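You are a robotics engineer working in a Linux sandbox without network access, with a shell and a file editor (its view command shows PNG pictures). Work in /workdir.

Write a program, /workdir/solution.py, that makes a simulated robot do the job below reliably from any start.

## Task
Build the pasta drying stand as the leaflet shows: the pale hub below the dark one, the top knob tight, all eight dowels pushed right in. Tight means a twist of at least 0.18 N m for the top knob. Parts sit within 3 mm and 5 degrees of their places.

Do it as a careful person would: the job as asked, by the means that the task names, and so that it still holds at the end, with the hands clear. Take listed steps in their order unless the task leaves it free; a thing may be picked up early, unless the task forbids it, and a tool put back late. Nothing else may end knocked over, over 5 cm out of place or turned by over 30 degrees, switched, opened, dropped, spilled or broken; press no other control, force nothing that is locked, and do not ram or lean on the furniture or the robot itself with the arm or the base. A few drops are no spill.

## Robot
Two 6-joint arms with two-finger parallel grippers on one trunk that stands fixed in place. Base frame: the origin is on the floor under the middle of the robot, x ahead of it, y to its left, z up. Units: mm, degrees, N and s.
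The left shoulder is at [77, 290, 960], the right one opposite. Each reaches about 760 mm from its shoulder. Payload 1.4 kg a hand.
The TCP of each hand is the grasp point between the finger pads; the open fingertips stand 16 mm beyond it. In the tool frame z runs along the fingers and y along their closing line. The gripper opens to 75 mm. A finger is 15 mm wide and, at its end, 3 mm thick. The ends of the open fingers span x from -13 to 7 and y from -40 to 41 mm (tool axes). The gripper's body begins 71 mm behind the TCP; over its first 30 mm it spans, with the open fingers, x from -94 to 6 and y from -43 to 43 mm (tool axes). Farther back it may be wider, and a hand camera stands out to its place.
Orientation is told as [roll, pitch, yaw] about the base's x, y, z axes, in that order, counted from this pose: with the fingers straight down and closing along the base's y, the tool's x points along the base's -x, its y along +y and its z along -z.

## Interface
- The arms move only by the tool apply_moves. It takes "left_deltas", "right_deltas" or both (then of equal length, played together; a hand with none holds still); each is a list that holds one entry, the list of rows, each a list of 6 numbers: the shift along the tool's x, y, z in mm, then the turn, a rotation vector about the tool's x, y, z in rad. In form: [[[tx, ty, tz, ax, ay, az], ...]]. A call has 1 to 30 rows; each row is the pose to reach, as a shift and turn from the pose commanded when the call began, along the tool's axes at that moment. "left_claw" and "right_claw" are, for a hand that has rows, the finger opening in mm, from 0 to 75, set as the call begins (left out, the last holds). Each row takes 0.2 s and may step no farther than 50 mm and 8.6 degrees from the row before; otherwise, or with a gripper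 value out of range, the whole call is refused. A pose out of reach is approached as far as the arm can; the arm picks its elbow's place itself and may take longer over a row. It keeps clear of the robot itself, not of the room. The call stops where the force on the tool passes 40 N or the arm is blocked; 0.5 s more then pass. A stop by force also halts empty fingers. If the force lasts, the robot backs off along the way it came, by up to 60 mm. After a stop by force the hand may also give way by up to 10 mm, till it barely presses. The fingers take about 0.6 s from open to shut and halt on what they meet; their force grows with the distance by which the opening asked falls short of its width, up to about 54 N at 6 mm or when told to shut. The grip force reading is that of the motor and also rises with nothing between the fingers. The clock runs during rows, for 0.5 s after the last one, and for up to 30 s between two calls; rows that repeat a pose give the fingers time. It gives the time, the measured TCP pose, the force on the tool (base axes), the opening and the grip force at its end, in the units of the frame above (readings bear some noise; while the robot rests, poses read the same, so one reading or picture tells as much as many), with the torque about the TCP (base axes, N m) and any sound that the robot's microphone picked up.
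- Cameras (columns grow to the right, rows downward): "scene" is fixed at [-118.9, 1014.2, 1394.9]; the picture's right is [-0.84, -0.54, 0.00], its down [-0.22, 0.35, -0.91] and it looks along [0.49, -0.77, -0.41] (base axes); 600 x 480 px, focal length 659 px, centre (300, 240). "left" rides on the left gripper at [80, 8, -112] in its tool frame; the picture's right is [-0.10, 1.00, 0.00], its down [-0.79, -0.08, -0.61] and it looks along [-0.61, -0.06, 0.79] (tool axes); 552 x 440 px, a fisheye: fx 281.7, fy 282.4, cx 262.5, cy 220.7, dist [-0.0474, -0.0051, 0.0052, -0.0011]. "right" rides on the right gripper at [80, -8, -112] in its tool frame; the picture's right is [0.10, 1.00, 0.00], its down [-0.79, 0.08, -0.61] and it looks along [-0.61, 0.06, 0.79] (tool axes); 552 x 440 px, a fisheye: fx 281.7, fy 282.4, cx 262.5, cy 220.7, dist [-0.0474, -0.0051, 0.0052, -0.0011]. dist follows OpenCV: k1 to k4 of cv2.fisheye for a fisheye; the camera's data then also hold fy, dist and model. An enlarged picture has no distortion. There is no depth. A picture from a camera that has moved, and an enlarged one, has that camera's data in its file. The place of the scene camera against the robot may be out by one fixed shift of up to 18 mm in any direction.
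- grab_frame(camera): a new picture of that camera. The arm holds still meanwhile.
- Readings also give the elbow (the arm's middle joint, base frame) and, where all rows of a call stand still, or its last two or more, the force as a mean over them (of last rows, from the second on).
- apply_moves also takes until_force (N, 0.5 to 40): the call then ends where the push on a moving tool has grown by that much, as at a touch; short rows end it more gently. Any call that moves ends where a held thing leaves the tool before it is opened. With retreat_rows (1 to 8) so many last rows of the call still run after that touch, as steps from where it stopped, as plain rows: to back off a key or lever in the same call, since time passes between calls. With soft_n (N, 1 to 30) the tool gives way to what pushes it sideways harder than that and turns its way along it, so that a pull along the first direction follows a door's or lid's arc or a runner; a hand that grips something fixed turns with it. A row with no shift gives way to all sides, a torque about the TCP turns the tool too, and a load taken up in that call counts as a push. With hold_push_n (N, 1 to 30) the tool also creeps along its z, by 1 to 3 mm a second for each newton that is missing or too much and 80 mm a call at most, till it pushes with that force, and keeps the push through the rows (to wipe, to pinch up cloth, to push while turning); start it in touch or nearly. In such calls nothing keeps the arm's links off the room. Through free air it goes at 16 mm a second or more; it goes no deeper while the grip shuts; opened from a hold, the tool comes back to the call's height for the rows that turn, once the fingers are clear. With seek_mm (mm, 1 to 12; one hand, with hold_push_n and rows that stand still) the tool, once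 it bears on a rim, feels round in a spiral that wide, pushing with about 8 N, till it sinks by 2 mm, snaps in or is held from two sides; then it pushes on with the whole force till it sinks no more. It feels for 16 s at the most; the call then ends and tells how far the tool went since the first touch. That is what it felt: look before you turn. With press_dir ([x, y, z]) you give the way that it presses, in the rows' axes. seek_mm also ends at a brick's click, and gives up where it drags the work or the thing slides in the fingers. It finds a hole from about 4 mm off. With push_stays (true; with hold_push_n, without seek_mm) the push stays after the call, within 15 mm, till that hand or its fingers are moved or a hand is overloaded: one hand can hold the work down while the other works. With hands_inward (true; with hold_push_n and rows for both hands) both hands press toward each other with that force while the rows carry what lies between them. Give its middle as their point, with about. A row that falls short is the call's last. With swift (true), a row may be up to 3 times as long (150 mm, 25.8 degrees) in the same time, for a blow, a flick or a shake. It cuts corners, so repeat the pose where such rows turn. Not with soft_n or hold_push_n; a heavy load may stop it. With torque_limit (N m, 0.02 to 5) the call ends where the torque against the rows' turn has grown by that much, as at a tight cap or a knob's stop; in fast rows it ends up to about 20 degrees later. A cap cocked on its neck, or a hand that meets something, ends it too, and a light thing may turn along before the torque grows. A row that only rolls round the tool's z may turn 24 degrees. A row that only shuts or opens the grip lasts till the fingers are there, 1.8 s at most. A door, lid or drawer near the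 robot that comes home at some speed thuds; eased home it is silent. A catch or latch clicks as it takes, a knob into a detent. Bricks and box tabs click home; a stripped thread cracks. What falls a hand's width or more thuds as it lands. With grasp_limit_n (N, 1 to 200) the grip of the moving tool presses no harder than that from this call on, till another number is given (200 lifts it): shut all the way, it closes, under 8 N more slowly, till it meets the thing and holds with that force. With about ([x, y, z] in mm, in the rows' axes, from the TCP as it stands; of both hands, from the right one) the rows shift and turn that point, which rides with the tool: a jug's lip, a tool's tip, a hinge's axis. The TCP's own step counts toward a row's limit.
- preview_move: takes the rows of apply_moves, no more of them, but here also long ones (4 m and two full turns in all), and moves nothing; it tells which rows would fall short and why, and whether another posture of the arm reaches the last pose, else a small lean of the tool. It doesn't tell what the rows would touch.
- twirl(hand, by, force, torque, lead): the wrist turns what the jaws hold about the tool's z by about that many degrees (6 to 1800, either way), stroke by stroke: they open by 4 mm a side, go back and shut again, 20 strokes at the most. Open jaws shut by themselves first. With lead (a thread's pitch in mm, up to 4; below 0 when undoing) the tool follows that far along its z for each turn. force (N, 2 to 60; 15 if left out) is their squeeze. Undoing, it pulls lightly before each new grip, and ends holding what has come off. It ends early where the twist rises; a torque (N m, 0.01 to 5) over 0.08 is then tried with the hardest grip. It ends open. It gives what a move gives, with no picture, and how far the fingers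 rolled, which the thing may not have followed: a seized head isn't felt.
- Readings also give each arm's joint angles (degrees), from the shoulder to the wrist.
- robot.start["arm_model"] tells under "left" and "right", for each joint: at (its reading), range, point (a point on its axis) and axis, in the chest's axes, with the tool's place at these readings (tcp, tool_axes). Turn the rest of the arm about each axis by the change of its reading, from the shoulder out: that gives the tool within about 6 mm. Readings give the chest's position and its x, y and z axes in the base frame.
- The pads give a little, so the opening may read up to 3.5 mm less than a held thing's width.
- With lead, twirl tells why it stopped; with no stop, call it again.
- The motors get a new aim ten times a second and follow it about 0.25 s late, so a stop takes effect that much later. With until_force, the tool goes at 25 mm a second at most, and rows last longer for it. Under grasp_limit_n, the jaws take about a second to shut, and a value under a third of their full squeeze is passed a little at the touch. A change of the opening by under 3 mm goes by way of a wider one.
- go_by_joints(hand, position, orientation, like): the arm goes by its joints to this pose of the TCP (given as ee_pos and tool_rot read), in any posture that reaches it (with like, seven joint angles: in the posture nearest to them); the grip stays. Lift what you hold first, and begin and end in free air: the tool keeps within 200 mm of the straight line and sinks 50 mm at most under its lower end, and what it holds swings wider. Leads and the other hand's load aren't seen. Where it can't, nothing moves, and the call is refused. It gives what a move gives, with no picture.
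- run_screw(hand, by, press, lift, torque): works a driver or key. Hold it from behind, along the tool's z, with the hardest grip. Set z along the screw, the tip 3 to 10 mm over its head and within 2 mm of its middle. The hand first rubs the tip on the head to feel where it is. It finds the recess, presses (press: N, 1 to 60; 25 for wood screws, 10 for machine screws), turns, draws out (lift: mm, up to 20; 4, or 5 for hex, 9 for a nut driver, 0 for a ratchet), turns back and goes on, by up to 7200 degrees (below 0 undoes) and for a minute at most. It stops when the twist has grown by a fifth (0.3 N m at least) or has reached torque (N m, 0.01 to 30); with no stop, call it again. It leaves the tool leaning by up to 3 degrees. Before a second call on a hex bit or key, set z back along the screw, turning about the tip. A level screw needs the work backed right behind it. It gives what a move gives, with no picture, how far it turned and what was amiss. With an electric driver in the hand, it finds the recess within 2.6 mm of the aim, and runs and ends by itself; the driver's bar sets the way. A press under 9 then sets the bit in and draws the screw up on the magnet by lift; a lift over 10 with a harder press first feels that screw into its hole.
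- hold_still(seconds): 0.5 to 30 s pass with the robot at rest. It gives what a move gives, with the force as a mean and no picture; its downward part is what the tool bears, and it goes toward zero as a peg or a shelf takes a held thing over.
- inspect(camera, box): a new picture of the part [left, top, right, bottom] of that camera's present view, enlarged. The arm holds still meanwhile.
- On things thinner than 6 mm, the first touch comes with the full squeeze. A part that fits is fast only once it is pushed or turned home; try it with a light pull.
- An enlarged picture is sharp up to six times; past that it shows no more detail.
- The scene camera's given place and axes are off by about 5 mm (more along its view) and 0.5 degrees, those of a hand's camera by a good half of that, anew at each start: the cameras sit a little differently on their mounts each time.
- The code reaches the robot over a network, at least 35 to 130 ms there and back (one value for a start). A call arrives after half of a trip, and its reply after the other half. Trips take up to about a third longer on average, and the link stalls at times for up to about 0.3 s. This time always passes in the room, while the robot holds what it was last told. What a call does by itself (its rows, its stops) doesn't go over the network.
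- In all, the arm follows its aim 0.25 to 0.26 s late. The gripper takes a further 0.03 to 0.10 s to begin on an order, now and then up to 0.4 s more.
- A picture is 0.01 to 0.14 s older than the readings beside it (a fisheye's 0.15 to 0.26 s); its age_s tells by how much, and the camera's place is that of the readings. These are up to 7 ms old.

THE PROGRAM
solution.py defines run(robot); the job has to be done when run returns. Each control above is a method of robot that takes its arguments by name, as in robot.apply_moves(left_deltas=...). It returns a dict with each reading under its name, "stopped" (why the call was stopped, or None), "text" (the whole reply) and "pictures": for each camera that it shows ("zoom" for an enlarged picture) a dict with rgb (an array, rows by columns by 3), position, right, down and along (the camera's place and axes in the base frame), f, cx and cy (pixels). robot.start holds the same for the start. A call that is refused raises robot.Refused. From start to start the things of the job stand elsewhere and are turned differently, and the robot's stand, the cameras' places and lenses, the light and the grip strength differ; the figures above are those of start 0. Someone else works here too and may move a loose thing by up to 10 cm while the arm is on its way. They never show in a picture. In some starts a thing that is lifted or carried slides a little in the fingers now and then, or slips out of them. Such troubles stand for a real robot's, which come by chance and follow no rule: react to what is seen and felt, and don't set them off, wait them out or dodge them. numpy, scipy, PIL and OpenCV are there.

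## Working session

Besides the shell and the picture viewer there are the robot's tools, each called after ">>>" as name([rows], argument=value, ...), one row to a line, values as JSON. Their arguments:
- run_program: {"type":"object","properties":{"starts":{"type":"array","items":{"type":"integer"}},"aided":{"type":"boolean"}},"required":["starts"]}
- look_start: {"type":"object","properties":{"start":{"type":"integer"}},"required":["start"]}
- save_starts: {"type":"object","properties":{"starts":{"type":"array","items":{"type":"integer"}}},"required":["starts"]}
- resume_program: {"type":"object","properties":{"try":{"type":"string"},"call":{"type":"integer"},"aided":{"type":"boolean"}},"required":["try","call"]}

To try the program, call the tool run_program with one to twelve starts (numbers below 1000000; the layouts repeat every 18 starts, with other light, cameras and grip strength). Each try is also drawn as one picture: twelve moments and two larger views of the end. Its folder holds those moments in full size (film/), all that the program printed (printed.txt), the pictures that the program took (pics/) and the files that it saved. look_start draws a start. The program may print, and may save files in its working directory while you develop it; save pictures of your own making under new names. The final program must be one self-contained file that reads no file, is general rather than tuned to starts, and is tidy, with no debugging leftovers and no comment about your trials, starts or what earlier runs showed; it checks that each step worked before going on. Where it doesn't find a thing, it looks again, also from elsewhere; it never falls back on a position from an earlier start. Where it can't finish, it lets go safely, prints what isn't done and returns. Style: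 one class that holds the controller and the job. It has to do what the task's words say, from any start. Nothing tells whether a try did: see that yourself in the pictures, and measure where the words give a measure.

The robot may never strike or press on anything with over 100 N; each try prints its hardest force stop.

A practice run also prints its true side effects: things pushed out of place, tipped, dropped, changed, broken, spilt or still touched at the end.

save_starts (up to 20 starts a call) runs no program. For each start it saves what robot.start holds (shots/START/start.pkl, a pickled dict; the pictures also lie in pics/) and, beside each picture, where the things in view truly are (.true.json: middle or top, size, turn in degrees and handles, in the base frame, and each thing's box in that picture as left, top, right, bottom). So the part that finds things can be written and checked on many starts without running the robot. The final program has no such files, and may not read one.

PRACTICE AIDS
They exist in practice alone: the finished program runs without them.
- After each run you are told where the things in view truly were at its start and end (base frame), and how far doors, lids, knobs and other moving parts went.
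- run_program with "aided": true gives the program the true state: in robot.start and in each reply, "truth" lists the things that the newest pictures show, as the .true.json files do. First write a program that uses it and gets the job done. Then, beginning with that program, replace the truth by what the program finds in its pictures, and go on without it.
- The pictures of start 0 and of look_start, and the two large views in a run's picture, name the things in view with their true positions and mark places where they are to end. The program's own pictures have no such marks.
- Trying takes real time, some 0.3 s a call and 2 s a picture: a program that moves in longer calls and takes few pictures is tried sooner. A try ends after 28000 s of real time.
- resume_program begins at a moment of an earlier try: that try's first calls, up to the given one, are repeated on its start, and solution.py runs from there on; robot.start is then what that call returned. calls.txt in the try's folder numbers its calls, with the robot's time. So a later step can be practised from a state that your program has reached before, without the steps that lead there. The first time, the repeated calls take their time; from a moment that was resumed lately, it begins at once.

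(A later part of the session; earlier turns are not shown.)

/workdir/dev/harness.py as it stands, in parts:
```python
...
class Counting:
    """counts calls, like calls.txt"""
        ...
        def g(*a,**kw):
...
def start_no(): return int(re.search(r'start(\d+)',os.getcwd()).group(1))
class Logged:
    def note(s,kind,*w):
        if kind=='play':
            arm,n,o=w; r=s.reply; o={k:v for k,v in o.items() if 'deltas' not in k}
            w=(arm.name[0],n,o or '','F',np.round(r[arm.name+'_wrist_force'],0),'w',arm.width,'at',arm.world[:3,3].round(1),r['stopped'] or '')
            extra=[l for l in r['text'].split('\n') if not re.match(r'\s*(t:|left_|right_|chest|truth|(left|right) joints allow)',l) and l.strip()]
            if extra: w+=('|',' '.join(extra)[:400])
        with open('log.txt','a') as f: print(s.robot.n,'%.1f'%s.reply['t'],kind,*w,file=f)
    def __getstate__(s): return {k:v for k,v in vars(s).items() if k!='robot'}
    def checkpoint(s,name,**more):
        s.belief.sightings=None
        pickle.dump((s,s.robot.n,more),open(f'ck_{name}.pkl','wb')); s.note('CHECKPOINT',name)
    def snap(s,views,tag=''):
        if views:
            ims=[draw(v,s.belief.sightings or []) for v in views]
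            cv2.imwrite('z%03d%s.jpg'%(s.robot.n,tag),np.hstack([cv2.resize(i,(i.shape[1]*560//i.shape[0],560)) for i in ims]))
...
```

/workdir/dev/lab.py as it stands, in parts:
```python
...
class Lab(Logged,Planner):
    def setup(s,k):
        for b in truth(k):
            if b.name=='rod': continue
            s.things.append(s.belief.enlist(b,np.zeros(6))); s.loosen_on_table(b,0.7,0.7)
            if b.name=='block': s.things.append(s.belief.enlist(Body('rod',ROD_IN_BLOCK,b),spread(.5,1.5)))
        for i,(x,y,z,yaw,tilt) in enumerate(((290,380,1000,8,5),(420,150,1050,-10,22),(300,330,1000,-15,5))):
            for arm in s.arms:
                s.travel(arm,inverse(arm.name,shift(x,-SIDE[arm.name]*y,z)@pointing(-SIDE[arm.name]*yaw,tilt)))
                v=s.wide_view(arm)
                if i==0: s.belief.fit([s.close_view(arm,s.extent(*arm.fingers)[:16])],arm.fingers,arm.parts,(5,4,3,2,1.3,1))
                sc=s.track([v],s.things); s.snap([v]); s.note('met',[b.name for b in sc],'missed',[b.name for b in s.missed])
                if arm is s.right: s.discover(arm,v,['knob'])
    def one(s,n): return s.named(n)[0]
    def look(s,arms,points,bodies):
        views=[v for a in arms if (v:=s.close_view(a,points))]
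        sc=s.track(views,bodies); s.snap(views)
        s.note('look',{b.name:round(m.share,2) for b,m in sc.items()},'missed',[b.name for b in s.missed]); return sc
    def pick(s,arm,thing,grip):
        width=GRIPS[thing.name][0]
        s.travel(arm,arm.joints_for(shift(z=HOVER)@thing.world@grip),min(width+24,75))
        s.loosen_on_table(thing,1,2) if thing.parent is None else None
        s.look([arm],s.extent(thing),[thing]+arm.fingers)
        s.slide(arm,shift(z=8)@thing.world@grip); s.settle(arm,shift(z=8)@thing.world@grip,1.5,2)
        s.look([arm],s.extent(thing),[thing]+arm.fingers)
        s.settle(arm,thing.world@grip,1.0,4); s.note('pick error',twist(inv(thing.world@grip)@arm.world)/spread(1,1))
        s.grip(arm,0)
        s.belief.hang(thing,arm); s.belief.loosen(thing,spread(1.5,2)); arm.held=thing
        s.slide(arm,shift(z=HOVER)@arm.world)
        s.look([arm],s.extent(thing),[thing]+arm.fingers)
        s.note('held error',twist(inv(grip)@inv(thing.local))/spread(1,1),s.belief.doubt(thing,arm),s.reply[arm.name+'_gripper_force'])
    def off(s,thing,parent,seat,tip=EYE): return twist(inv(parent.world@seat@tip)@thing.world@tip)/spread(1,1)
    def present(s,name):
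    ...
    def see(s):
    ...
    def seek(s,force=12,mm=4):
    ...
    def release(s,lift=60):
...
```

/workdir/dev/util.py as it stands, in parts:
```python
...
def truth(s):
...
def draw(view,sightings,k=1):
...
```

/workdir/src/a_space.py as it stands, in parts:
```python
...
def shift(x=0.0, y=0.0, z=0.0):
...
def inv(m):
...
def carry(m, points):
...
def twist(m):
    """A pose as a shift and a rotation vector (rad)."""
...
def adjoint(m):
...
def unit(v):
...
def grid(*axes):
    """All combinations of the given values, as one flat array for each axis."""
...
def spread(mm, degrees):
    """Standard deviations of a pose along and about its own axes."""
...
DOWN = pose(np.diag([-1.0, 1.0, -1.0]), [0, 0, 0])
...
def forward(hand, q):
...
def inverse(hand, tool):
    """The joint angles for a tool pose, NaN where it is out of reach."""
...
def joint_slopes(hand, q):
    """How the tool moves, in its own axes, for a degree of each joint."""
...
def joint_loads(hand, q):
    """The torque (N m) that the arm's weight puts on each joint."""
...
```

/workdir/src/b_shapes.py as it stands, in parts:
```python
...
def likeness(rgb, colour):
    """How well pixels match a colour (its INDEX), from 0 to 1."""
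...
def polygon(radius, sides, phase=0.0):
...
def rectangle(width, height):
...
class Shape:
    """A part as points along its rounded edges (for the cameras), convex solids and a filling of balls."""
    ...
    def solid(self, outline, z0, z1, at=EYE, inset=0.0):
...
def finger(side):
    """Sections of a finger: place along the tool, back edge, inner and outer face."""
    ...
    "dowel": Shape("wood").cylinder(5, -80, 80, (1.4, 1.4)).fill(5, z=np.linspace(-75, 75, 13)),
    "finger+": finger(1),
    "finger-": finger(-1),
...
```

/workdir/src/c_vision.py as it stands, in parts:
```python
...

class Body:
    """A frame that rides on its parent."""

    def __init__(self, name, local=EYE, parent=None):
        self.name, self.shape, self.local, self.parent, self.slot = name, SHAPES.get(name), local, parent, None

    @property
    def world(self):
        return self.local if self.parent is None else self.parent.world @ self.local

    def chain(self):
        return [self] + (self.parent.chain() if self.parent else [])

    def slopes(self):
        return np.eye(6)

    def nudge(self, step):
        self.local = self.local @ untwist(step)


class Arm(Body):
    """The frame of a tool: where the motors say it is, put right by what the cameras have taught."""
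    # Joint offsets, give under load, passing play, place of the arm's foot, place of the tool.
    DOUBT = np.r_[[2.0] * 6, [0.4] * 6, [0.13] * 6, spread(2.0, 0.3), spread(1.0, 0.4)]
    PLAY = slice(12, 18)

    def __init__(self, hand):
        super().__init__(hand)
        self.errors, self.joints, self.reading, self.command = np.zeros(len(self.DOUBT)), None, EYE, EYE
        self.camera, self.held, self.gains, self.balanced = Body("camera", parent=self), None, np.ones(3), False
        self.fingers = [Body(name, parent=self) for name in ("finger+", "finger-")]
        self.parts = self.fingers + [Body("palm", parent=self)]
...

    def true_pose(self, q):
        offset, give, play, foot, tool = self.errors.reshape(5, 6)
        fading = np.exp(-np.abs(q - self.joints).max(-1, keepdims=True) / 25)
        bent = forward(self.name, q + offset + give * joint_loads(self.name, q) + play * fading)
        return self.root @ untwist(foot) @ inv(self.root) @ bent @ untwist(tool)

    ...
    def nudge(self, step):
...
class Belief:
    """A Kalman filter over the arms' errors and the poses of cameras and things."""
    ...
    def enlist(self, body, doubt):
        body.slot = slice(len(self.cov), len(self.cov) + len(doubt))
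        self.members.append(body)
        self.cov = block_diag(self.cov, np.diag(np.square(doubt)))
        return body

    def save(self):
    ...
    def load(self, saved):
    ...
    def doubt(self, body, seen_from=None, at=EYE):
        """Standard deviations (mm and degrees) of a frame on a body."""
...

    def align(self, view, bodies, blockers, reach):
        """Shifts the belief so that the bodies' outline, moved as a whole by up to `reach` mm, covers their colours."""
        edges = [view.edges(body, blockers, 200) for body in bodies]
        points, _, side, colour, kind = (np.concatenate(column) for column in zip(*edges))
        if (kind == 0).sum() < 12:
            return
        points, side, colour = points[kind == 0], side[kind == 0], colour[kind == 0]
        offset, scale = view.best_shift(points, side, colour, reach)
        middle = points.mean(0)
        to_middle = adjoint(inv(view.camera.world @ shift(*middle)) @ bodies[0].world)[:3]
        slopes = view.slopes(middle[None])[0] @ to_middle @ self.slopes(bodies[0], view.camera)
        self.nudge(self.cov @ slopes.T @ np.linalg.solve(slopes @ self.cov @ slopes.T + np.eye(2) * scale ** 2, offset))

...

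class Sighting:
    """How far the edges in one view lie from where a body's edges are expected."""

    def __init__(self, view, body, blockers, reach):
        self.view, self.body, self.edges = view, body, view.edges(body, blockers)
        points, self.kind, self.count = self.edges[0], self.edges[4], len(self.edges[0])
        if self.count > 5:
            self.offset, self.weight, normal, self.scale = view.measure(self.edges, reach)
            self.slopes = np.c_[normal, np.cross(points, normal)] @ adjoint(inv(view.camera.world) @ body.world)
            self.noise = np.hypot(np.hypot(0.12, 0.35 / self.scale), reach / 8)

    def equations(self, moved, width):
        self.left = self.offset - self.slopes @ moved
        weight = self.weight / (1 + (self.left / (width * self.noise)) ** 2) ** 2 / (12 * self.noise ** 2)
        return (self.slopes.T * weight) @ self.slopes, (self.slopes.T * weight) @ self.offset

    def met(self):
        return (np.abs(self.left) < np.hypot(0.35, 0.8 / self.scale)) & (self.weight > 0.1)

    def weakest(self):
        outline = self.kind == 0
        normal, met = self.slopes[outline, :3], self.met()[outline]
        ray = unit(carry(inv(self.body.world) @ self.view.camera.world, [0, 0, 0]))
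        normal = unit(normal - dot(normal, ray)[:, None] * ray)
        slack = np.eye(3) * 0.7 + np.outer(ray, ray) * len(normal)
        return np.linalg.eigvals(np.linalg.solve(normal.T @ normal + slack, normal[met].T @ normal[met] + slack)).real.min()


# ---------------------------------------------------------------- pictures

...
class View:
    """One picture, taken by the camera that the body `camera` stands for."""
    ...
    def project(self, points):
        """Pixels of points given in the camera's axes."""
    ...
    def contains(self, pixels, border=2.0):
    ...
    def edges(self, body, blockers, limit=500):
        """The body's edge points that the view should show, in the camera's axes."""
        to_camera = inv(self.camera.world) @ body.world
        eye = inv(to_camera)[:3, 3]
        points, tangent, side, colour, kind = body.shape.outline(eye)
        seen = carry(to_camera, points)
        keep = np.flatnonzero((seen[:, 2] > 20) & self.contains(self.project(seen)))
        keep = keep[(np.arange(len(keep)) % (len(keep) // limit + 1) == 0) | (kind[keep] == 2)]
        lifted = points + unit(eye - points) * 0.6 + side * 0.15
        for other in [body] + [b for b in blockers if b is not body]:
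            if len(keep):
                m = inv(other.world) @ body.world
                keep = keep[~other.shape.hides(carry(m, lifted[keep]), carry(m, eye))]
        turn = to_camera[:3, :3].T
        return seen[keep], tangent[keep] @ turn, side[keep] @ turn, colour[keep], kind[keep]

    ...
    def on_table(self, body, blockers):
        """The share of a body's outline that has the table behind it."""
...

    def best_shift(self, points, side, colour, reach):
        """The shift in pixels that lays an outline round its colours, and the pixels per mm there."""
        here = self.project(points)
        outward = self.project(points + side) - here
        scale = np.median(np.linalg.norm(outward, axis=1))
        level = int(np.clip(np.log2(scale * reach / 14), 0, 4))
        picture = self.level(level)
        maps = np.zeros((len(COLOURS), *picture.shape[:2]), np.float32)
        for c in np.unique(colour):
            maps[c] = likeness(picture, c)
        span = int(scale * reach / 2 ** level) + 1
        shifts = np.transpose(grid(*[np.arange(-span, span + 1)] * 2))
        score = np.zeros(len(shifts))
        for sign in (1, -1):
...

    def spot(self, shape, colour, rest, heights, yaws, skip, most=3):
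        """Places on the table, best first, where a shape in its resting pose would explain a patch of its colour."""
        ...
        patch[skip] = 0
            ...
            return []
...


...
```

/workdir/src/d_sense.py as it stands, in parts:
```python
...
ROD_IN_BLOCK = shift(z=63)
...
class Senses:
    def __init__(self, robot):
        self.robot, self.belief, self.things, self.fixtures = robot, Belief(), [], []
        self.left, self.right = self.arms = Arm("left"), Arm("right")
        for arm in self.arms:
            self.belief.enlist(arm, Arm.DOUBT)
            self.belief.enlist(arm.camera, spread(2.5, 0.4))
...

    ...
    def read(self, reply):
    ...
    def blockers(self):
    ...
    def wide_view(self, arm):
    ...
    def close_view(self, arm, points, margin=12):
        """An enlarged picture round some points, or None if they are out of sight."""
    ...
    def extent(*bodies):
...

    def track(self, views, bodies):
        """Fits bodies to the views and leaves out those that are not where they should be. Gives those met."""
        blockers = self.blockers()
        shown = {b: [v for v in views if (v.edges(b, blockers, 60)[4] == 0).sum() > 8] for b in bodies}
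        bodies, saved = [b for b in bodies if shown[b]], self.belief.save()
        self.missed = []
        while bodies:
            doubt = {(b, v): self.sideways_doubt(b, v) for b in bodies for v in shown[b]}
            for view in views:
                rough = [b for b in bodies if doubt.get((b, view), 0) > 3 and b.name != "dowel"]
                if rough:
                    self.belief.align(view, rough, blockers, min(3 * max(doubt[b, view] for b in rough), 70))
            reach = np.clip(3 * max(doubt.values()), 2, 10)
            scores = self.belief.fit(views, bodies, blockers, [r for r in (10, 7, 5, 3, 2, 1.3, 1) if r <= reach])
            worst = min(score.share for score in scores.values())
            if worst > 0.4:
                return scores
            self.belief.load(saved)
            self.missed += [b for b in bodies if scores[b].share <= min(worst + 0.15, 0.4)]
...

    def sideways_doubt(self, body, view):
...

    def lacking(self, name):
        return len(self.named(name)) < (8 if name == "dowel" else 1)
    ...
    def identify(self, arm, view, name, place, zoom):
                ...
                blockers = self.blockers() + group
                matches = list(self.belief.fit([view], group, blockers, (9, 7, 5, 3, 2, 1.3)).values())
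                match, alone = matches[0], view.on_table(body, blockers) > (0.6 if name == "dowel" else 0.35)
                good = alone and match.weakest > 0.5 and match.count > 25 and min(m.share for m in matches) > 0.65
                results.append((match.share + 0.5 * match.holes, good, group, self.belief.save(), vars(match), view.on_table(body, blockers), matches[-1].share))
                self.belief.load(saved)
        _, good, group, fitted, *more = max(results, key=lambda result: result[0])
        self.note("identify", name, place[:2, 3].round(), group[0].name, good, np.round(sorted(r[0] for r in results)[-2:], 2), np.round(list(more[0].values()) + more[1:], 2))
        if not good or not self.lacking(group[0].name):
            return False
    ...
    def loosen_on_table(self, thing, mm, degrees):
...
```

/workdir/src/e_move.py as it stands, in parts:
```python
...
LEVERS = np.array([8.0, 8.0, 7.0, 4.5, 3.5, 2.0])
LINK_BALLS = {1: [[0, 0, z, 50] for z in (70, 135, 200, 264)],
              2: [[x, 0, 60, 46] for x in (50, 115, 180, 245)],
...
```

```bash
cd /workdir; python3 - <<'EOF'
p='/workdir/src/c_vision.py'; s=open(p).read()
a=s.index("    def align(self"); b=s.index("class Sighting:")
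s=s[:a]+'''    def align(self, pairs, blockers):
        """Searches each view for its body's patch of colour in turn; each find narrows the search for the next."""
        cov = self.cov
        for view, body in sorted(pairs, key=lambda pair: SEARCH_ORDER.index(pair[1].name)):
            points, _, side, colour, kind = view.edges(body, blockers, 150)
            points, side, colour = points[kind == 0], side[kind == 0], colour[kind == 0]
            if len(points) < 10:
                continue
            middle = points.mean(0)
            to_middle = adjoint(inv(view.camera.world @ shift(*middle)) @ body.world)[:3]
            slopes = view.slopes(middle[None])[0] @ to_middle @ self.slopes(body, view.camera)
            expected = slopes @ cov @ slopes.T
            if found := view.best_shift(points, side, colour, expected):
                gain = cov @ slopes.T @ np.linalg.inv(expected + found[1])
                self.nudge(gain @ found[0])
                cov = cov - gain @ slopes @ cov

    def fit(self, pairs, blockers, reaches):
        """Moves the belief until the edges of the bodies lie on those in their views. Gives the Sightings."""
        total, sightings, gain = np.zeros(len(self.cov)), [], None
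        for reach in reaches:
            sightings = [s for view, body in pairs if (s := Sighting(view, body, blockers, reach)).count > 5]
            if not sightings:
                return []
            slopes = np.vstack([self.slopes(s.body, s.view.camera) for s in sightings])
            prior = slopes @ self.cov @ slopes.T + block_diag(*[s.slack() for s in sightings])
            now = moved = slopes @ total
            for width in (4, 3, 2, 2, 2):
                normal, pull = zip(*(s.equations(m, width) for s, m in zip(sightings, (moved - now).reshape(-1, 6))))
                normal = block_diag(*normal)
                gain = np.linalg.inv(np.eye(len(prior)) + normal @ prior)
                force = gain @ (np.concatenate(pull) + normal @ now)
                moved = prior @ force
            step = self.cov @ slopes.T @ force - total
            self.nudge(step)
            total += step
        cross = self.cov @ slopes.T
        self.cov = self.cov - cross @ gain @ normal @ cross.T
        self.cov = (self.cov + self.cov.T) / 2
        return sightings


'''+s[b:]
a=s.index("    def met(self):"); b=s.index("# ---------------------------------------------------------------- pictures")
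s=s[:a]+'''    def slack(self):
        """What lens and shape leave open however many edge points are measured."""
        middle = inv(self.body.world) @ self.view.camera.world @ shift(*self.edges[0].mean(0))
        slopes = adjoint(middle) * spread(np.hypot(0.05, 0.15 / np.median(self.scale)), 0.06)
        return slopes @ slopes.T

    def met(self):
        return (np.abs(self.left) < np.hypot(0.35, 0.8 / self.scale)) & (self.weight > 0.1)

    def share(self, kind=0):
        return self.met()[self.kind == kind].sum() / max((self.kind == kind).sum(), 1)

    def weakest(self):
        """The share of the outline that is met on its least met side."""
        outline = self.kind == 0
        normal, met = self.slopes[outline, :3], self.met()[outline]
        ray = unit(carry(inv(self.body.world) @ self.view.camera.world, [0, 0, 0]))
        normal = unit(normal - dot(normal, ray)[:, None] * ray)
        slack = np.eye(3) * 0.7 + np.outer(ray, ray) * len(normal)
        return np.linalg.eigvals(np.linalg.solve(normal.T @ normal + slack, normal[met].T @ normal[met] + slack)).real.min()


'''+s[b:]
a=s.index("    def best_shift(self"); b=s.index("    def spot(self")
s=s[:a]+'''    def best_shift(self, points, side, colour, expected):
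        """The shift in pixels, and its covariance, that lays an outline round its colours; None if none is needed or found."""
        here = self.project(points)
        outward = self.project(points + side) - here
        scale = np.median(np.linalg.norm(outward, axis=1))
        reach = 3.5 * np.sqrt(np.linalg.eigvalsh(expected).max())
        if reach < 3 * scale:
            return None
        level = int(np.clip(np.log2(min(reach / 14, 2.5 * scale)), 0, 4))
        picture, span = self.level(level), min(int(reach / 2 ** level) + 3, 90)
        score = np.zeros((2 * span + 1,) * 2, np.float32)
        for c in np.unique(colour):
            patch = cv2.copyMakeBorder(likeness(picture, c).astype(np.float32), *[span] * 4, cv2.BORDER_REPLICATE)
            for sign in (1, -1):
                at = np.rint(here / 2 ** level - sign * unit(outward) * max(1.5, 2 * scale / 2 ** level))[colour == c]
                for x, y in np.clip(at.astype(int), 0, np.array(picture.shape[1::-1]) - 1):
                    score += sign / len(points) * patch[y:y + 2 * span + 1, x:x + 2 * span + 1]
        shifts = np.transpose(grid(*[np.arange(-span, span + 1)] * 2))[:, ::-1] * 2.0 ** level
        floor = np.eye(2) * (4 ** level + scale ** 2)
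        odds = 25 * score.ravel() - 0.25 * dot(shifts @ np.linalg.inv(expected + floor), shifts)
        if odds.max() < 25 * 0.33:
            return None
        weights = np.exp(odds - odds.max())
        return np.average(shifts, 0, weights), 2 * np.cov(shifts.T, aweights=weights, bias=True) + floor

'''+s[b:]
s=s.replace("class Body:\n",'''SEARCH_ORDER = ["knob", "spacer", "disc", "dark", "post", "foot", "cross", "pale", "block", "rod", "dowel", "finger+",
                "finger-"]


class Body:
''',1)
open(p,'w').write(s)

p='/workdir/src/d_sense.py'; s=open(p).read()
a=s.index("    def track(self"); b=s.index("    def lacking(self")
s=s[:a]+'''    def track(self, views, bodies):
        """Fits bodies to the views, leaving out what is not where it should be. Gives the bodies met and missed."""
        blockers, saved, self.sightings = self.blockers(), self.belief.save(), []
        shown = [(v, b) for v in views for b in bodies if (v.edges(b, blockers, 100)[4] == 0).sum() > 8]
        pairs = shown
        while pairs:
            self.belief.align(pairs, blockers)
            self.sightings = self.belief.fit(pairs, blockers, (5, 3.5, 2.2, 1.4, 1))
            marks = {(s.view, s.body): min(s.share(), s.weakest() + 0.1) for s in self.sightings}
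            worst = min(marks.values(), default=0)
            pairs = [pair for pair, mark in marks.items() if mark > min(worst + 0.2, 0.45)]
            if worst > 0.45:
                break
            self.belief.load(saved)
        met = {body for _, body in pairs}
        return met, {body for _, body in shown} - met

'''+s[b:]
open(p,'w').write(s)
p='/workdir/dev/harness.py'; s=open(p).read()
s=s.replace("s.belief.sightings=None","s.sightings=[]").replace("s.belief.sightings or []","s.sightings")
open(p,'w').write(s)
EOF
cat > dev/t14.py <<'EOF'
from lab import *
class Fake:
    Refused=Exception
    def __init__(s,k):
        s.start=pickle.load(open(f'/workdir/shots/{k}/start.pkl','rb')); s.L=pickle.load(open(f'/workdir/runs/011_start{k}/log.pkl','rb')); s.i=0
    def grab_frame(s,camera): return {'pictures':s.L[s.i]['pics']}
E=[]
for k in map(int,sys.argv[1:]):
    R=Fake(k); J=Senses(R); t0=time.time(); ims=[]
    for b in truth(k):
        if b.name=='rod': continue
        J.things.append(J.belief.enlist(b,np.zeros(6))); J.loosen_on_table(b,0.4,0.4)
        if b.name=='block': J.things.append(J.belief.enlist(Body('rod',ROD_IN_BLOCK,b),spread(.5,1.5))); J.loosen_on_table(b,.1,30)
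    for i in range(4):
        e=R.L[i]; R.i=i; J.read(e['r'])
        for arm in J.arms:
            v=J.wide_view(arm)
            if i==0:
                z=View(e['zooms'][arm.name],arm.camera,arm.gains); J.belief.fit([(z,f) for f in arm.fingers],arm.parts,(5,4,3,2,1.3,1))
            before=arm.world; d=J.belief.doubt(arm)
            met,missed=J.track([v],J.things); ims.append(draw(v,J.sightings))
            err=twist(arm.world@shift(*-arm.world[:3,3]*0)@inv(arm.reading))/spread(1,1); err[:3]=(arm.world-arm.reading)[:3,3]
            E.append(np.r_[i,SIDE[arm.name],err,twist(inv(before)@arm.world)/spread(1,1)/d])
            print(k,i,arm.name[0],len(met),[b.name[:3] for b in missed],err.round(1),E[-1][8:].round(1))
    for arm in J.arms: print('   ',arm.errors[:12].round(1),(arm.errors[18:].reshape(2,6)/spread(1,1)).ravel().round(1))
    cv2.imwrite(f'/tmp/t14_{k}.png',np.vstack([np.hstack(ims[j::2]) for j in (0,1)]))
print(time.time()-t0); E=np.array(E); print(np.sqrt((E[:,2:8]**2).mean(0)),np.sqrt((E[E[:,0]>0,8:]**2).mean(0)))
EOF
cd dev; python3 t14.py 0 1 4 6 10 14 15 17 2>&1 | cut -c1-200 | tail -90
```

```text
0 0 l 13 ['rod'] [ 0.4 -1.9  0.7 -1.9  1.3 -1.2] [-0.  -0.2 -0.   0.8  0.3  0.4]
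0 0 r 9 ['dow', 'dow', 'dow', 'dow', 'dow', 'dow', 'dow'] [ 2.3  2.9  0.3  1.5  1.2 -2.8] [-0.1  0.3 -0.  -0.5  0.3  1. ]
0 1 l 14 [] [ 0.7  2.8  0.9  0.2  2.  -1. ] [-0.6  2.  -0.4 -1.2 -0.2 -0.3]
0 1 r 9 ['dow', 'dow', 'dow'] [ 0.1 -1.4 -0.1  0.1  2.1 -2.8] [ 0.8 -2.2 -0.7 -0.   0.1  0.1]
0 2 l 16 ['rod'] [-0.8  2.2 -2.1  0.3  2.1 -1.5] [ 0.5 -0.7 -0.5  0.4 -0.   0.6]
0 2 r 10 ['dow', 'dow', 'dow', 'dow', 'dow', 'dow', 'dow'] [-1.5 -0.7 -2.3  1.   2.4 -2.1] [ 1.2  0.7 -0.3 -0.5  0.5 -0.7]
0 3 l 13 ['rod'] [-1.1  0.2 -1.  -1.2  1.7 -1.2] [ 0.1  0.3 -0.4 -0.1  0.1 -0.7]
0 3 r 9 ['dow', 'dow', 'dow', 'dow'] [ 0.5  2.6 -2.2  2.   1.4 -2.3] [-0.2  0.2  0.2  0.2 -0.2  0.2]
    [-0.4  1.  -0.3  1.8 -1.  -1.3  0.   0.  -0.1  0.2 -0.  -0. ] [ 3.4  0.   0.6  0.  -0.3 -0.  -0.7  0.1 -0.1  0.3 -0.   0. ]
    [-0.3  0.4 -0.3  1.4 -1.   2.4  0.  -0.  -0.   0.3  0.   0. ] [ 3.9 -1.6 -0.4 -0.   0.2  0.  -0.5 -0.3 -0.1  0.1  0.1  0.1]
1 0 l 14 [] [ 1.7 -5.4 -0.9 -3.   3.1 -7.6] [-0.1 -0.5  0.1  1.4  0.8  2.6]
1 0 r 8 ['dow', 'dow', 'dow', 'dow'] [ 0.7  2.8 -2.   0.2  1.4 -6.3] [-0.   0.3  0.1  0.3  0.3  2.2]
1 1 l 12 ['dis'] [ 3.3  6.5 -0.9  1.3  4.3 -7.4] [-2.3  6.  -1.1 -1.9  0.2 -0.3]
1 1 r 14 ['dow', 'dow'] [ 2.  -3.2 -1.4 -1.4  1.  -6.2] [ 0.2 -2.9 -1.1  1.  -0.2 -0.3]
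1 2 l 15 [] [ 0.6  6.1 -5.9  3.   4.1 -7.8] [ 0.9 -0.2 -1.2  0.5 -0.4  0.9]
1 2 r 12 ['dow', 'dow', 'dow', 'dow'] [ 0.6 -1.2 -3.3  0.5  1.8 -5.7] [ 1.2  1.4  0.2 -0.6  0.7 -0.9]
1 3 l 14 ['rod'] [-1.3 -1.1 -4.9 -0.4  3.9 -7.4] [ 0.3  0.8 -0.1  0.3  0.3 -1.2]
1 3 r 9 [] [ 0.3  2.1 -4.3  1.8  1.8 -6.1] [ 0.2  0.5  0.5 -0.4  0.4  0.7]
    [-0.9  2.  -0.2  3.5 -2.1 -7.9  0.  -0.1 -0.   0.5 -0.   0. ] [10.9 -3.8  0.9  0.1 -0.4 -0.  -2.  -0.2 -0.1  0.  -0.2  0.3]
    [-0.1  0.3 -0.   1.1  0.9  5.8  0.   0.   0.1  0.2  0.   0. ] [ 5.5 -0.8  0.3  0.1 -0.1  0.  -0.9 -0.1 -0.   0.2 -0.1  0.2]
4 0 l 13 [] [ 2.3 -3.5  0.8 -1.4  1.1  1.5] [-0.1 -0.3 -0.   0.5  0.3 -0.5]
4 0 r 9 [] [ 2.1  2.6 -2.1  1.9 -0.4 -0.6] [-0.1  0.3  0.1 -0.9 -0.   0.2]
4 1 l 14 ['dow', 'dow', 'dow'] [ 1.2  2.1 -0.3 -0.3  1.7  1.6] [-0.1  2.8 -0.3  0.3 -0.2 -0.5]
4 1 r 10 ['dow', 'dow', 'dow', 'dow', 'dow', 'dow', 'dow'] [-0.1 -1.4 -1.3  0.9  1.2 -0.7] [ 0.4 -2.  -0.3  1.4  0.4  0.5]
4 2 l 9 ['dow', 'dow', 'dow'] [-0.1  1.1 -1.9 -0.8  1.8  0.9] [ 0.7 -0.9 -0.2  0.5  0.3  0.7]
4 2 r 7 ['dow', 'dow', 'dow', 'dow', 'dow'] [-1.2 -0.1 -1.9  1.2  1.2  0. ] [ 1.   1.1 -0.3 -0.6  0.3 -0.7]
4 3 l 9 [] [ 1.  -1.9 -1.2 -1.6  1.1  1.2] [-0.4 -0.  -0.  -0.3 -0.  -0.3]
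4 3 r 7 [] [ 0.5  0.7 -1.5  1.9  0.1 -0.2] [-0.1 -0.5 -0.1 -0.  -0.1  0.5]
    [-0.2 -0.3  0.1  0.9 -0.8  1.3  0.   0.   0.   0.2  0.  -0. ] [ 4.7  1.3  0.2  0.1  0.2  0.  -0.7  0.2  0.   0.2  0.2 -0.1]
    [-0.4  0.3  0.2  0.1 -1.7  0.3  0.  -0.   0.1  0.3  0.   0. ] [ 2.8 -1.3 -0.2  0.  -0.3 -0.  -0.6 -0.3 -0.   0.  -0.1  0. ]
6 0 l 14 [] [-0.4  0.6  0.8  1.   0.6 -2. ] [ 0.   0.1 -0.1 -0.4  0.1  0.7]
6 0 r 9 ['dow', 'dow', 'dow', 'dow', 'dow', 'dow'] [ 2.1  5.8 -0.5  2.7  0.6 -0. ] [-0.1  0.6  0.  -1.2  0.2  0.1]
6 1 l 16 [] [ 2.4  2.2 -0.8  1.6 -0.5 -1.8] [-1.1  1.2  0.5 -1.3 -0.1 -0.5]
6 1 r 9 ['dow', 'dow', 'dow'] [-0.5 -1.  -0.6  0.7  2.6 -0.2] [-0.4 -2.9 -0.3  1.5  0.5  0.4]
6 2 l 17 [] [ 0.4  0.3 -0.5  1.9 -0.3 -1.6] [ 0.2 -0.9 -0.6  0.5 -0.2  0.5]
6 2 r 8 ['dow', 'dow', 'dow', 'dow', 'dow', 'dow', 'dow', 'dow'] [-1.5 -0.7 -3.3  0.7  2.6  0.7] [ 0.8  0.3 -0.6 -0.1  0.1 -0.7]
6 3 l 12 ['foo'] [-1.2  0.4  0.4  1.6  0.7 -1.3] [ 0.4  0.3 -0.4 -0.5  0.2 -0.8]
6 3 r 8 ['dow', 'dow', 'dow', 'dow'] [-0.5  2.5 -2.   2.3  1.2  0.5] [ 0.  -0.5 -0.3 -0.  -0.2  0.5]
    [ 0.4  0.1  0.1  0.3  1.4 -1.5  0.   0.   0.   0.2  0.   0. ] [ 1.8 -1.6  0.2  0.2 -0.3 -0.  -0.5 -0.  -0.   0.2 -0.1  0.1]
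    [-0.8  0.9 -0.2  1.6 -2.4 -0.5  0.  -0.  -0.   0.3 -0.  -0. ] [ 4.7 -0.1 -0.1 -0.1 -0.2 -0.  -0.8  0.  -0.2  0.1 -0.2 -0. ]
10 0 l 11 [] [-0.2 -0.3  1.8 -0.2  0.1 -3.1] [ 0.  -0.  -0.1  0.2  0.   1.1]
10 0 r 9 ['dow', 'dow', 'dow'] [ 0.4  1.5 -0.7 -0.2 -0.1 -0.8] [-0.   0.1  0.   0.1 -0.   0.3]
10 1 l 17 [] [ 1.2 -0.  -0.4  0.5  0.3 -3. ] [-1.2  0.3  1.1 -1.1  0.4  0. ]
10 1 r 15 ['dow', 'dow'] [ 0.4 -1.1 -1.2 -0.9 -0.2 -1. ] [-0.1 -1.3  0.1  1.8  0.4  0.2]
10 2 l 12 [] [ 0.1 -0.8 -1.2  1.3  0.3 -3.3] [-0.  -0.5 -1.   0.6 -0.5  1. ]
10 2 r 9 ['dow', 'dow', 'dow', 'dow'] [-1.2  0.9 -1.  -0.4  0.1 -0.8] [ 0.8  1.  -0.5 -0.5  0.2 -0.6]
10 3 l 8 ['pos'] [ 0.2 -0.5  0.9  0.8  0.5 -3.1] [-0.1 -0.4 -0.4 -0.3  0.1 -0. ]
10 3 r 7 [] [-0.4  1.3 -0.9  0.1  0.2 -0.9] [ 0.1 -0.3  0.2 -0.2 -0.   0.3]
    [ 0.   0.5 -0.2  0.6 -0.2 -3.   0.   0.  -0.1  0.1  0.   0. ] [ 0.4 -0.9  0.3  0.3 -0.3 -0.  -0.3 -0.   0.   0.3 -0.1  0.1]
    [ 0.2  0.4  0.1  0.1  0.3  0.9  0.  -0.   0.1  0.2  0.  -0. ] [ 2.   0.1 -0.2 -0.  -0.4  0.  -0.4 -0.1 -0.1  0.2 -0.3  0. ]
14 0 l 12 [] [-1.2 -3.5  0.6  0.1  3.9 -2.5] [ 0.1 -0.3 -0.  -0.2  0.8  0.9]
14 0 r 10 ['dow', 'dow', 'dow', 'spa', 'dow'] [-0.1  2.9 -1.1 -0.2  0.3  1.6] [ 0.   0.3  0.1  0.   0.1 -0.5]
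14 1 l 16 [] [ 2.9  7.5 -1.2  3.8  2.4 -2.4] [-1.9  5.  -0.4 -2.  -0.4  0.2]
14 1 r 13 ['dow', 'dow'] [ 0.6 -1.2 -1.5 -1.1  0.   1.3] [-0.9 -1.9  0.1  1.7  0.2  0.4]
14 2 l 14 ['pal'] [-0.7  4.3 -4.8  3.9  2.8 -2.2] [ 0.8 -0.9 -1.1  0.5 -0.2  1. ]
14 2 r 8 ['dow', 'dow', 'dow', 'dow', 'dow', 'dow', 'dow'] [-1.1  0.5 -1.7 -1.4  0.3  1.5] [ 0.6  0.3 -0.4 -0.   0.2 -0.8]
14 3 l 11 [] [-2.4 -2.9 -3.9  1.1  4.2 -1.9] [ 0.1 -0.6 -0.2 -0.   0.4 -0.7]
14 3 r 10 ['dow'] [-1.   1.6 -1.8 -0.5  0.7  1.1] [ 0.4 -0.8  0.2 -0.2  0.2  0.9]
    [ 0.5  1.7 -0.3  3.4  1.5 -2.   0.  -0.1 -0.   0.4 -0.   0. ] [ 9.3 -2.2  0.7  0.2 -0.3 -0.  -1.7 -0.1 -0.1  0.2 -0.2  0.1]
    [ 0.2  0.5  0.1  0.3  0.2 -1.2  0.  -0.   0.1  0.3 -0.  -0. ] [ 3.   1.3 -0.1 -0.  -0.4  0.  -0.6  0.2 -0.1  0.1 -0.3 -0.1]
15 0 l 13 [] [-1.3  1.3  1.9 -0.2  2.4 -3. ] [ 0.1  0.1 -0.1  0.1  0.5  1.1]
15 0 r 8 ['dow', 'dow', 'dow', 'dow', 'spa', 'dow', 'dow', 'dow', 'dow'] [ 2.2  1.1 -1.8  2.1 -1.7 -2. ] [-0.1  0.1  0.1 -1.  -0.3  0.8]
15 1 l 13 ['dow'] [ 2.2  5.6 -0.8  2.6  1.7 -3. ] [-1.   1.8  0.2 -2.   0.   0.2]
15 1 r 13 ['dow'] [-0.9  2.3 -0.3  1.9  0.3 -2.1] [ 1.   0.4 -0.2  1.8  0.4  0.2]
15 2 l 16 ['pal'] [-0.2  2.7 -3.1  3.   1.8 -3. ] [-0.1 -1.5 -1.7  0.7 -0.8  1. ]
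15 2 r 16 [] [-1.3  2.3  0.5  2.4  0.2 -1.2] [ 0.7  0.8 -0.3 -0.4  0.2 -0.7]
15 3 l 11 [] [-1.5  1.7 -1.4  1.   2.7 -2.7] [-0.1  0.1 -0.3  0.2 -0.  -0.4]
15 3 r 8 ['dow', 'dow', 'dow', 'dow', 'dow', 'dow', 'dow'] [ 0.7 -0.1  0.4  2.4 -1.3 -1.4] [ 0.  -0.8 -0.1 -0.  -0.3  0.2]
    [ 0.1  2.  -0.3  2.2  0.9 -2.8  0.   0.  -0.2  0.2 -0.   0. ] [ 3.1 -0.6  1.4  0.2 -0.6 -0.  -1.1  0.2 -0.2  0.3 -0.   0.1]
    [-0.6  0.8 -0.  -0.7 -2.1  1.4  0.  -0.1  0.   0.2  0.   0. ] [-0.9 -1.5 -0.4  0.1 -0.5 -0.  -0.  -0.2 -0.1  0.1 -0.3  0.1]
17 0 l 13 [] [ 3.7 -7.6 -2.9 -3.2  4.7 -1.6] [-0.2 -0.7  0.2  1.2  1.1  0.5]
17 0 r 9 ['dow'] [ 1.2  0.7  0.9  0.6 -1.3 -0.1] [-0.1  0.1 -0.  -0.3 -0.3  0.1]
17 1 l 15 ['dow', 'dow'] [ 2.4 12.7 -1.8  1.3  5.4 -1.4] [-0.1  9.4 -2.4  0.1 -0.8 -0.5]
17 1 r 9 ['dow', 'dow', 'dow', 'dow', 'dow', 'dow', 'dow', 'dow'] [-0.1  1.8  0.   1.  -0.4 -0.2] [0.  0.3 0.7 0.9 0.4 0.2]
17 2 l 11 ['dow', 'dow', 'dow', 'spa'] [-0.5  9.9 -8.   1.2  5.8 -2.2] [ 1.9 -0.9  0.5  0.3  1.4  1.1]
17 2 r 7 ['dow', 'dow', 'dow', 'dow', 'dow', 'dow', 'dow'] [-1.6  2.4  1.2  1.  -0.5  0.3] [ 0.8  0.8 -0.5 -0.5  0.  -0.6]
17 3 l 11 ['dis'] [ 0.  -4.2 -8.8 -2.4  5.3 -1.7] [ 0.1 -0.8  0.2 -0.1  0.6 -1. ]
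17 3 r 5 [] [-0.4 -0.3  1.7  0.6 -1.  -0. ] [ 0.2 -1.3 -0.1  0.6  0.1  0.5]
    [-0.3  0.7  0.2  3.9 -1.5 -1.7  0.  -0.1  0.1  0.6 -0.  -0. ] [17.2  1.5  0.1 -0.2  0.5 -0.  -2.5  0.4 -0.   0.   0.   0. ]
    [-0.2 -0.   0.  -0.7 -0.7  0.1  0.  -0.   0.   0.2  0.  -0. ] [-1.1 -0.4 -0.6 -0.1 -0.2 -0.   0.1 -0.1 -0.1 -0.2 -0.1  0. ]
7.155834913253784
[1.38 3.45 2.45 1.64 2.21 2.95] [0.77 2.12 0.66 0.87 0.39 0.62]
```

```bash
cd /workdir/dev; cat > t15.py <<'EOF'
from lab import *
class Fake:
    Refused=Exception
    def __init__(s,k):
        s.start=pickle.load(open(f'/workdir/shots/{k}/start.pkl','rb')); s.L=pickle.load(open(f'/workdir/runs/011_start{k}/log.pkl','rb')); s.i=0
    def grab_frame(s,camera): return {'pictures':s.L[s.i]['pics']}
Arm.DOUBT=np.r_[[1,1,1,2.5,2,3.5], [0.15,.1,.15,.3,.3,.3], [0.13] * 6, spread(10.0, 0.1), spread(0.5, 0.2)]
for k in map(int,sys.argv[1:]):
    R=Fake(k); J=Senses(R); q0={a:a.joints for a in J.arms}
    for b in truth(k):
        if b.name=='rod': continue
        J.things.append(J.belief.enlist(b,np.zeros(6))); J.loosen_on_table(b,0.4,0.4)
        if b.name=='block': J.things.append(J.belief.enlist(Body('rod',ROD_IN_BLOCK,b),spread(.5,1.5))); J.loosen_on_table(b,.1,30)
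    for i in range(4):
        e=R.L[i]; R.i=i; J.read(e['r'])
        for arm in J.arms:
            v=J.wide_view(arm)
            if i==0:
                z=View(e['zooms'][arm.name],arm.camera,arm.gains); J.belief.fit([(z,f) for f in arm.fingers],arm.parts,(5,4,3,2,1.3,1))
            met,missed=J.track([v],J.things)
    for arm in J.arms:
        S=''
        for q in (q0[arm],inverse(arm.name,shift(330,-300*SIDE[arm.name],950)@DOWN),inverse(arm.name,shift(450,-300*SIDE[arm.name],800)@DOWN)):
            S+=str((arm.true_pose(q)-forward(arm.name,q))[:3,3].round(1))
        print(k,arm.name[0],arm.errors[:6].round(1),arm.errors[7:10].round(1),arm.errors[18:21].round(1),S)
print(np.sqrt(np.diag(J.belief.cov))[:21])
EOF
python3 t15.py 0 1 4 6 10 14 15 17 2>&1 | cut -c1-200 | tail -90
```

```text
0 l [-0.4  0.8 -0.2  1.6 -1.1 -1.4] [ 0.  -0.   0.2] [4.6 0.1 2.4] [-0.1  3.   1.9][-0.8  0.2  2.2][-2.3  1.1  0.2]
0 r [-0.1  0.  -0.3  1.8 -1.   2.7] [ 0.  -0.   0.2] [ 6.6 -2.7 -3. ] [ 3.2  4.4 -0.4][1.1 1.4 0.1][ 1.5  1.1 -0.3]
1 l [-0.9  1.1 -0.1  3.8 -1.9 -8.3] [-0.  -0.   0.3] [14.9 -5.   0.7] [0.5 4.8 1.4][-0.2 -0.2  1.7][-1.7  1.7  0.7]
1 r [-0.   0.1  0.2  1.4  0.9  6.1] [0.  0.  0.2] [ 8.1 -1.4 -0.3] [ 0.3  4.2 -0.6][ 0.4  0.5 -0.8][-0.1  0.5 -0.7]
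4 l [-0.2 -0.4  0.2  1.1 -0.9  1.4] [0.  0.  0.1] [ 7.2  1.7 -0.7] [0.9 1.8 0.4][ 1.1 -1.   0.4][ 1.4 -0.6  1. ]
4 r [-0.4  0.   0.1  0.5 -1.7  0.4] [-0.   0.   0.2] [ 3.8 -2.1 -1.2] [ 0.  -1.1 -0.3][ 0.8  1.1 -0.8][ 0.9  0.2 -0.5]
6 l [ 0.3  0.1  0.1  0.4  1.4 -1.7] [-0.   0.   0.1] [ 1.8 -2.8  0.6] [ 1.4  1.6 -0. ][-0.2  1.2  0.8][-0.3  0.7  0.9]
6 r [-0.8  0.3 -0.3  2.1 -2.3 -0.6] [ 0.  -0.   0.2] [ 6.9  0.4 -2.1] [-0.2 -0.5  1. ][0.2 3.  0.5][ 0.1  1.2 -0.1]
10 l [-0.1  0.5 -0.2  0.3 -0.2 -3.2] [ 0.  -0.   0.1] [-0.3 -2.3  2.3] [ 0.4 -0.1  1.6][ 0.2 -0.2  1.3][-1.2  0.  -0.9]
10 r [0.2 0.1 0.  0.4 0.4 1. ] [-0.   0.   0.2] [ 2.1  0.4 -1. ] [-0.   0.3 -0.5][-0.1  0.7 -0.4][0.3 1.  0.1]
14 l [ 0.4  0.9 -0.2  3.7  1.6 -2.2] [-0.  -0.   0.3] [12.8 -3.5  0.2] [-0.6 -5.2  2.7][-1.1  1.   2.1][-2.3  0.2  0.9]
14 r [ 0.1  0.1  0.   0.9  0.3 -1.4] [-0.   0.   0.2] [ 4.   2.5 -1.6] [ 0.4 -0.7 -0.8][-0.1  1.  -0.4][0.4 1.2 0.3]
15 l [ 0.1  1.6 -0.2  1.6  0.9 -3. ] [ 0.  -0.   0.3] [ 3.7 -1.4  5.8] [-1.3  1.   3.2][-1.6  2.7  2.5][-5.   2.6 -0.7]
15 r [-0.6  0.5 -0.1 -0.5 -2.   1.6] [-0.  -0.   0.2] [-2.  -2.4 -0.4] [0.4 2.5 0. ][ 1.1  1.9 -0.5][ 1.2  0.7 -0.2]
17 l [-0.1 -0.4  0.5  5.  -1.6 -1.5] [-0.   0.1  0.3] [25.6  3.2 -5.3] [ 0.   4.7 -1.5][ 0.5  0.3 -0.6][1.7 0.5 2.2]
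17 r [-0.2 -0.1 -0.2 -0.4 -0.8  0.1] [-0.  -0.   0.1] [-2.  -0.4 -1.5] [-1.   2.4  0.9][0.9 0.9 0.2][1.8 0.5 0.5]
[0.25 0.52 0.78 0.8  0.29 0.39 0.15 0.06 0.13 0.25 0.3  0.3  0.11 0.12 0.13 0.12 0.11 0.11 1.24 1.32 3.38]
```

```bash
cd /workdir; python3 - <<'EOF'
p='/workdir/src/c_vision.py'; s=open(p).read()
s=s.replace("DOUBT = np.r_[[2.0] * 6, [0.4] * 6, [0.13] * 6, spread(2.0, 0.3), spread(1.0, 0.4)]",
"DOUBT = np.r_[0.5, 0.6, 0.5, 2.4, 1.8, 3.5, 0.1, 0.1, 0.15, 0.4, 0.4, 0.4, [0.13] * 6, spread(2.0, 0.15), spread(0.6, 0.25)]")
s=s.replace("""    def true_pose(self, q):
""","""    def first_doubt(self):
        \"\"\"The readings are set up to give the tool's place, though not its turn, in the middle of the workspace.\"\"\"
        q, mixing = inverse(self.name, self.root @ shift(320) @ DOWN), np.eye(len(self.DOUBT))
        drift = DOWN[:3, :3] @ joint_slopes(self.name, q)[:3]
        mixing[18:21, :12] = -np.hstack([drift, drift * joint_loads(self.name, q)])
        return mixing * self.DOUBT

    def true_pose(self, q):
""")
s=s.replace("""        self.cov = block_diag(self.cov, np.diag(np.square(doubt)))
""","""        self.cov = block_diag(self.cov, doubt @ doubt.T if np.ndim(doubt) > 1 else np.diag(np.square(doubt)))
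""")
s=s.replace("keep = np.flatnonzero((seen[:, 2] > 20) & self.contains(self.project(seen)))","sharp = np.linalg.norm(seen, axis=1) < self.focal[0] * (1.8 if body.name == \"dowel\" else 2.6)\n        keep = np.flatnonzero((seen[:, 2] > 20) & sharp & self.contains(self.project(seen)))")
open(p,'w').write(s)
p='/workdir/src/d_sense.py'; s=open(p).read()
s=s.replace("self.belief.enlist(arm, Arm.DOUBT)","self.belief.enlist(arm, arm.first_doubt())").replace("robot, Belief(), [], []","robot, Belief(), [], [Body(\"trunk\")]")
s=s.replace("""                matches = list(self.belief.fit([view], group, blockers, (9, 7, 5, 3, 2, 1.3)).values())
                match, alone = matches[0], view.on_table(body, blockers) > (0.6 if name == "dowel" else 0.35)
                good = alone and match.weakest > 0.5 and match.count > 25 and min(m.share for m in matches) > 0.65
                results.append((match.share + 0.5 * match.holes, good, group, self.belief.save(), vars(match), view.on_table(body, blockers), matches[-1].share))
""","""                seen = self.belief.fit([(view, b) for b in group], blockers, (9, 7, 5, 3, 2, 1.3))
                if len(seen) == len(group):
                    alone = view.on_table(body, blockers) > (0.6 if name == "dowel" else 0.35)
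                    good = alone and seen[0].weakest() > 0.5 and min(s.share() for s in seen) > 0.65
                    results.append((seen[0].share() + 0.5 * seen[0].share(2), good, group, self.belief.save(), seen))
""")
s=s.replace("""        _, good, group, fitted, *more = max(results, key=lambda result: result[0])
        self.note("identify", name, place[:2, 3].round(), group[0].name, good, np.round(sorted(r[0] for r in results)[-2:], 2), np.round(list(more[0].values()) + more[1:], 2))
""","""        if not results:
            return False
        mark, good, group, fitted, self.sightings = max(results, key=lambda result: result[0])
        self.note("identify", name, place[:2, 3].round(), group[0].name, good, round(mark, 2), view)
""")
open(p,'w').write(s)
p='/workdir/src/b_shapes.py'; s=open(p).read()
s=s.replace("""    "finger+": finger(1),""","""    "trunk": Shape("hand").solid(rectangle(400, 880), 0, 862, shift(-40)).solid(polygon(68, 10), 0, 1020, shift(60, 300))
    .solid(polygon(68, 10), 0, 1020, shift(60, -300)),
    "finger+": finger(1),""")
open(p,'w').write(s)
p='/workdir/src/e_move.py'; s=open(p).read()
s=s.replace("for z in (70, 135, 200, 264)]","for z in (200, 264)]")
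open(p,'w').write(s)
p='/workdir/dev/harness.py'; s=open(p).read()
s=s.replace("        with open('log.txt','a')","        if kind=='identify': s.snap([w[-1]],'id'); w=w[:-1]\n        with open('log.txt','a')")
s=s.replace("extra=[l for l in r['text'].split('\\n')","extra=[l for l in r['text'].replace(r['stopped'] or '@','').split('\\n')").replace("r['stopped'] or '')","(r['stopped'] or '').replace('; the commanded pose is now the measured one','')[8:])")
open(p,'w').write(s)
p='/workdir/dev/lab.py'; s=open(p).read()
s=s.replace("""s.belief.fit([s.close_view(arm,s.extent(*arm.fingers)[:16])],arm.fingers,arm.parts,(5,4,3,2,1.3,1))""","""z=s.close_view(arm,s.extent(*arm.fingers)[:16]); s.belief.fit([(z,f) for f in arm.fingers],arm.parts,(5,4,3,2,1.3,1))""")
s=s.replace("""sc=s.track([v],s.things); s.snap([v]); s.note('met',[b.name for b in sc],'missed',[b.name for b in s.missed])""","s.tr([v],s.things)")
a=s.index("    def look(s"); b=s.index("    def pick(s")
s=s[:a]+"""    def tr(s,views,bodies):
        before={v:(v.camera.parent.world,s.belief.doubt(v.camera.parent)) for v in views}
        met,missed=s.track(views,bodies); s.snap(views)
        s.note('wide' if views[0].dist is not None else 'look',' '.join('%s:%s%.0f'%(g.view.camera.parent.name[0],g.body.name[:3],100*g.share()) for g in s.sightings),'MISSED' if missed else '',*[b.name for b in missed],
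            *[twist(inv(w)@v.camera.parent.world)[:3].round(1) for v,(w,d) in before.items()]); return met
    def look(s,arms,points,bodies):
        for a in arms:
            if max(s.sideways_doubt(b,a.lens) for b in bodies)>2: s.tr([s.wide_view(a)],s.things)
        return s.tr([v for a in arms if (v:=s.close_view(a,points))],bodies)
"""+s[b:]
s+="""    def left_over(s):
        c=s.ctx; return s.off(c['thing'],c['parent'],c['seat'])[2]
    def insert(s,name):
        s.present(name); s.finish()
    def finish(s):
        c=s.ctx
        for i in range(3):
            s.seek(); s.note('left',s.left_over())
            if s.left_over()<c['low']+2.5: break
        s.see(); s.release(); s.checkpoint(c['thing'].name+'_done')
"""
open(p,'w').write(s)
EOF
cat > solution.py <<'EOF'
import sys; sys.path.insert(0,'/workdir/dev')
from lab import *
def run(robot):
    J=Lab(Counting(robot)); J.setup(start_no()); J.checkpoint('setup')
    for n in ('cross','post','rod','pale'): J.insert(n)
EOF
cd dev; sed -i 's/^Arm.DOUBT=.*//' t15.py; python3 t14.py 0 1 4 6 10 14 15 17 2>&1 | cut -c1-200 | tail -3
```

```text
    [-0.2 -0.  -0.  -0.6 -0.8  0.1  0.  -0.  -0.   0.2  0.  -0. ] [-2.2 -0.7 -0.2 -0.  -0.1  0.  -0.1  0.  -0.  -0.1 -0.1  0. ]
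4.87590765953064
[1.58 3.71 2.49 1.63 2.26 2.98] [0.71 0.78 0.52 0.87 0.39 0.61]
```

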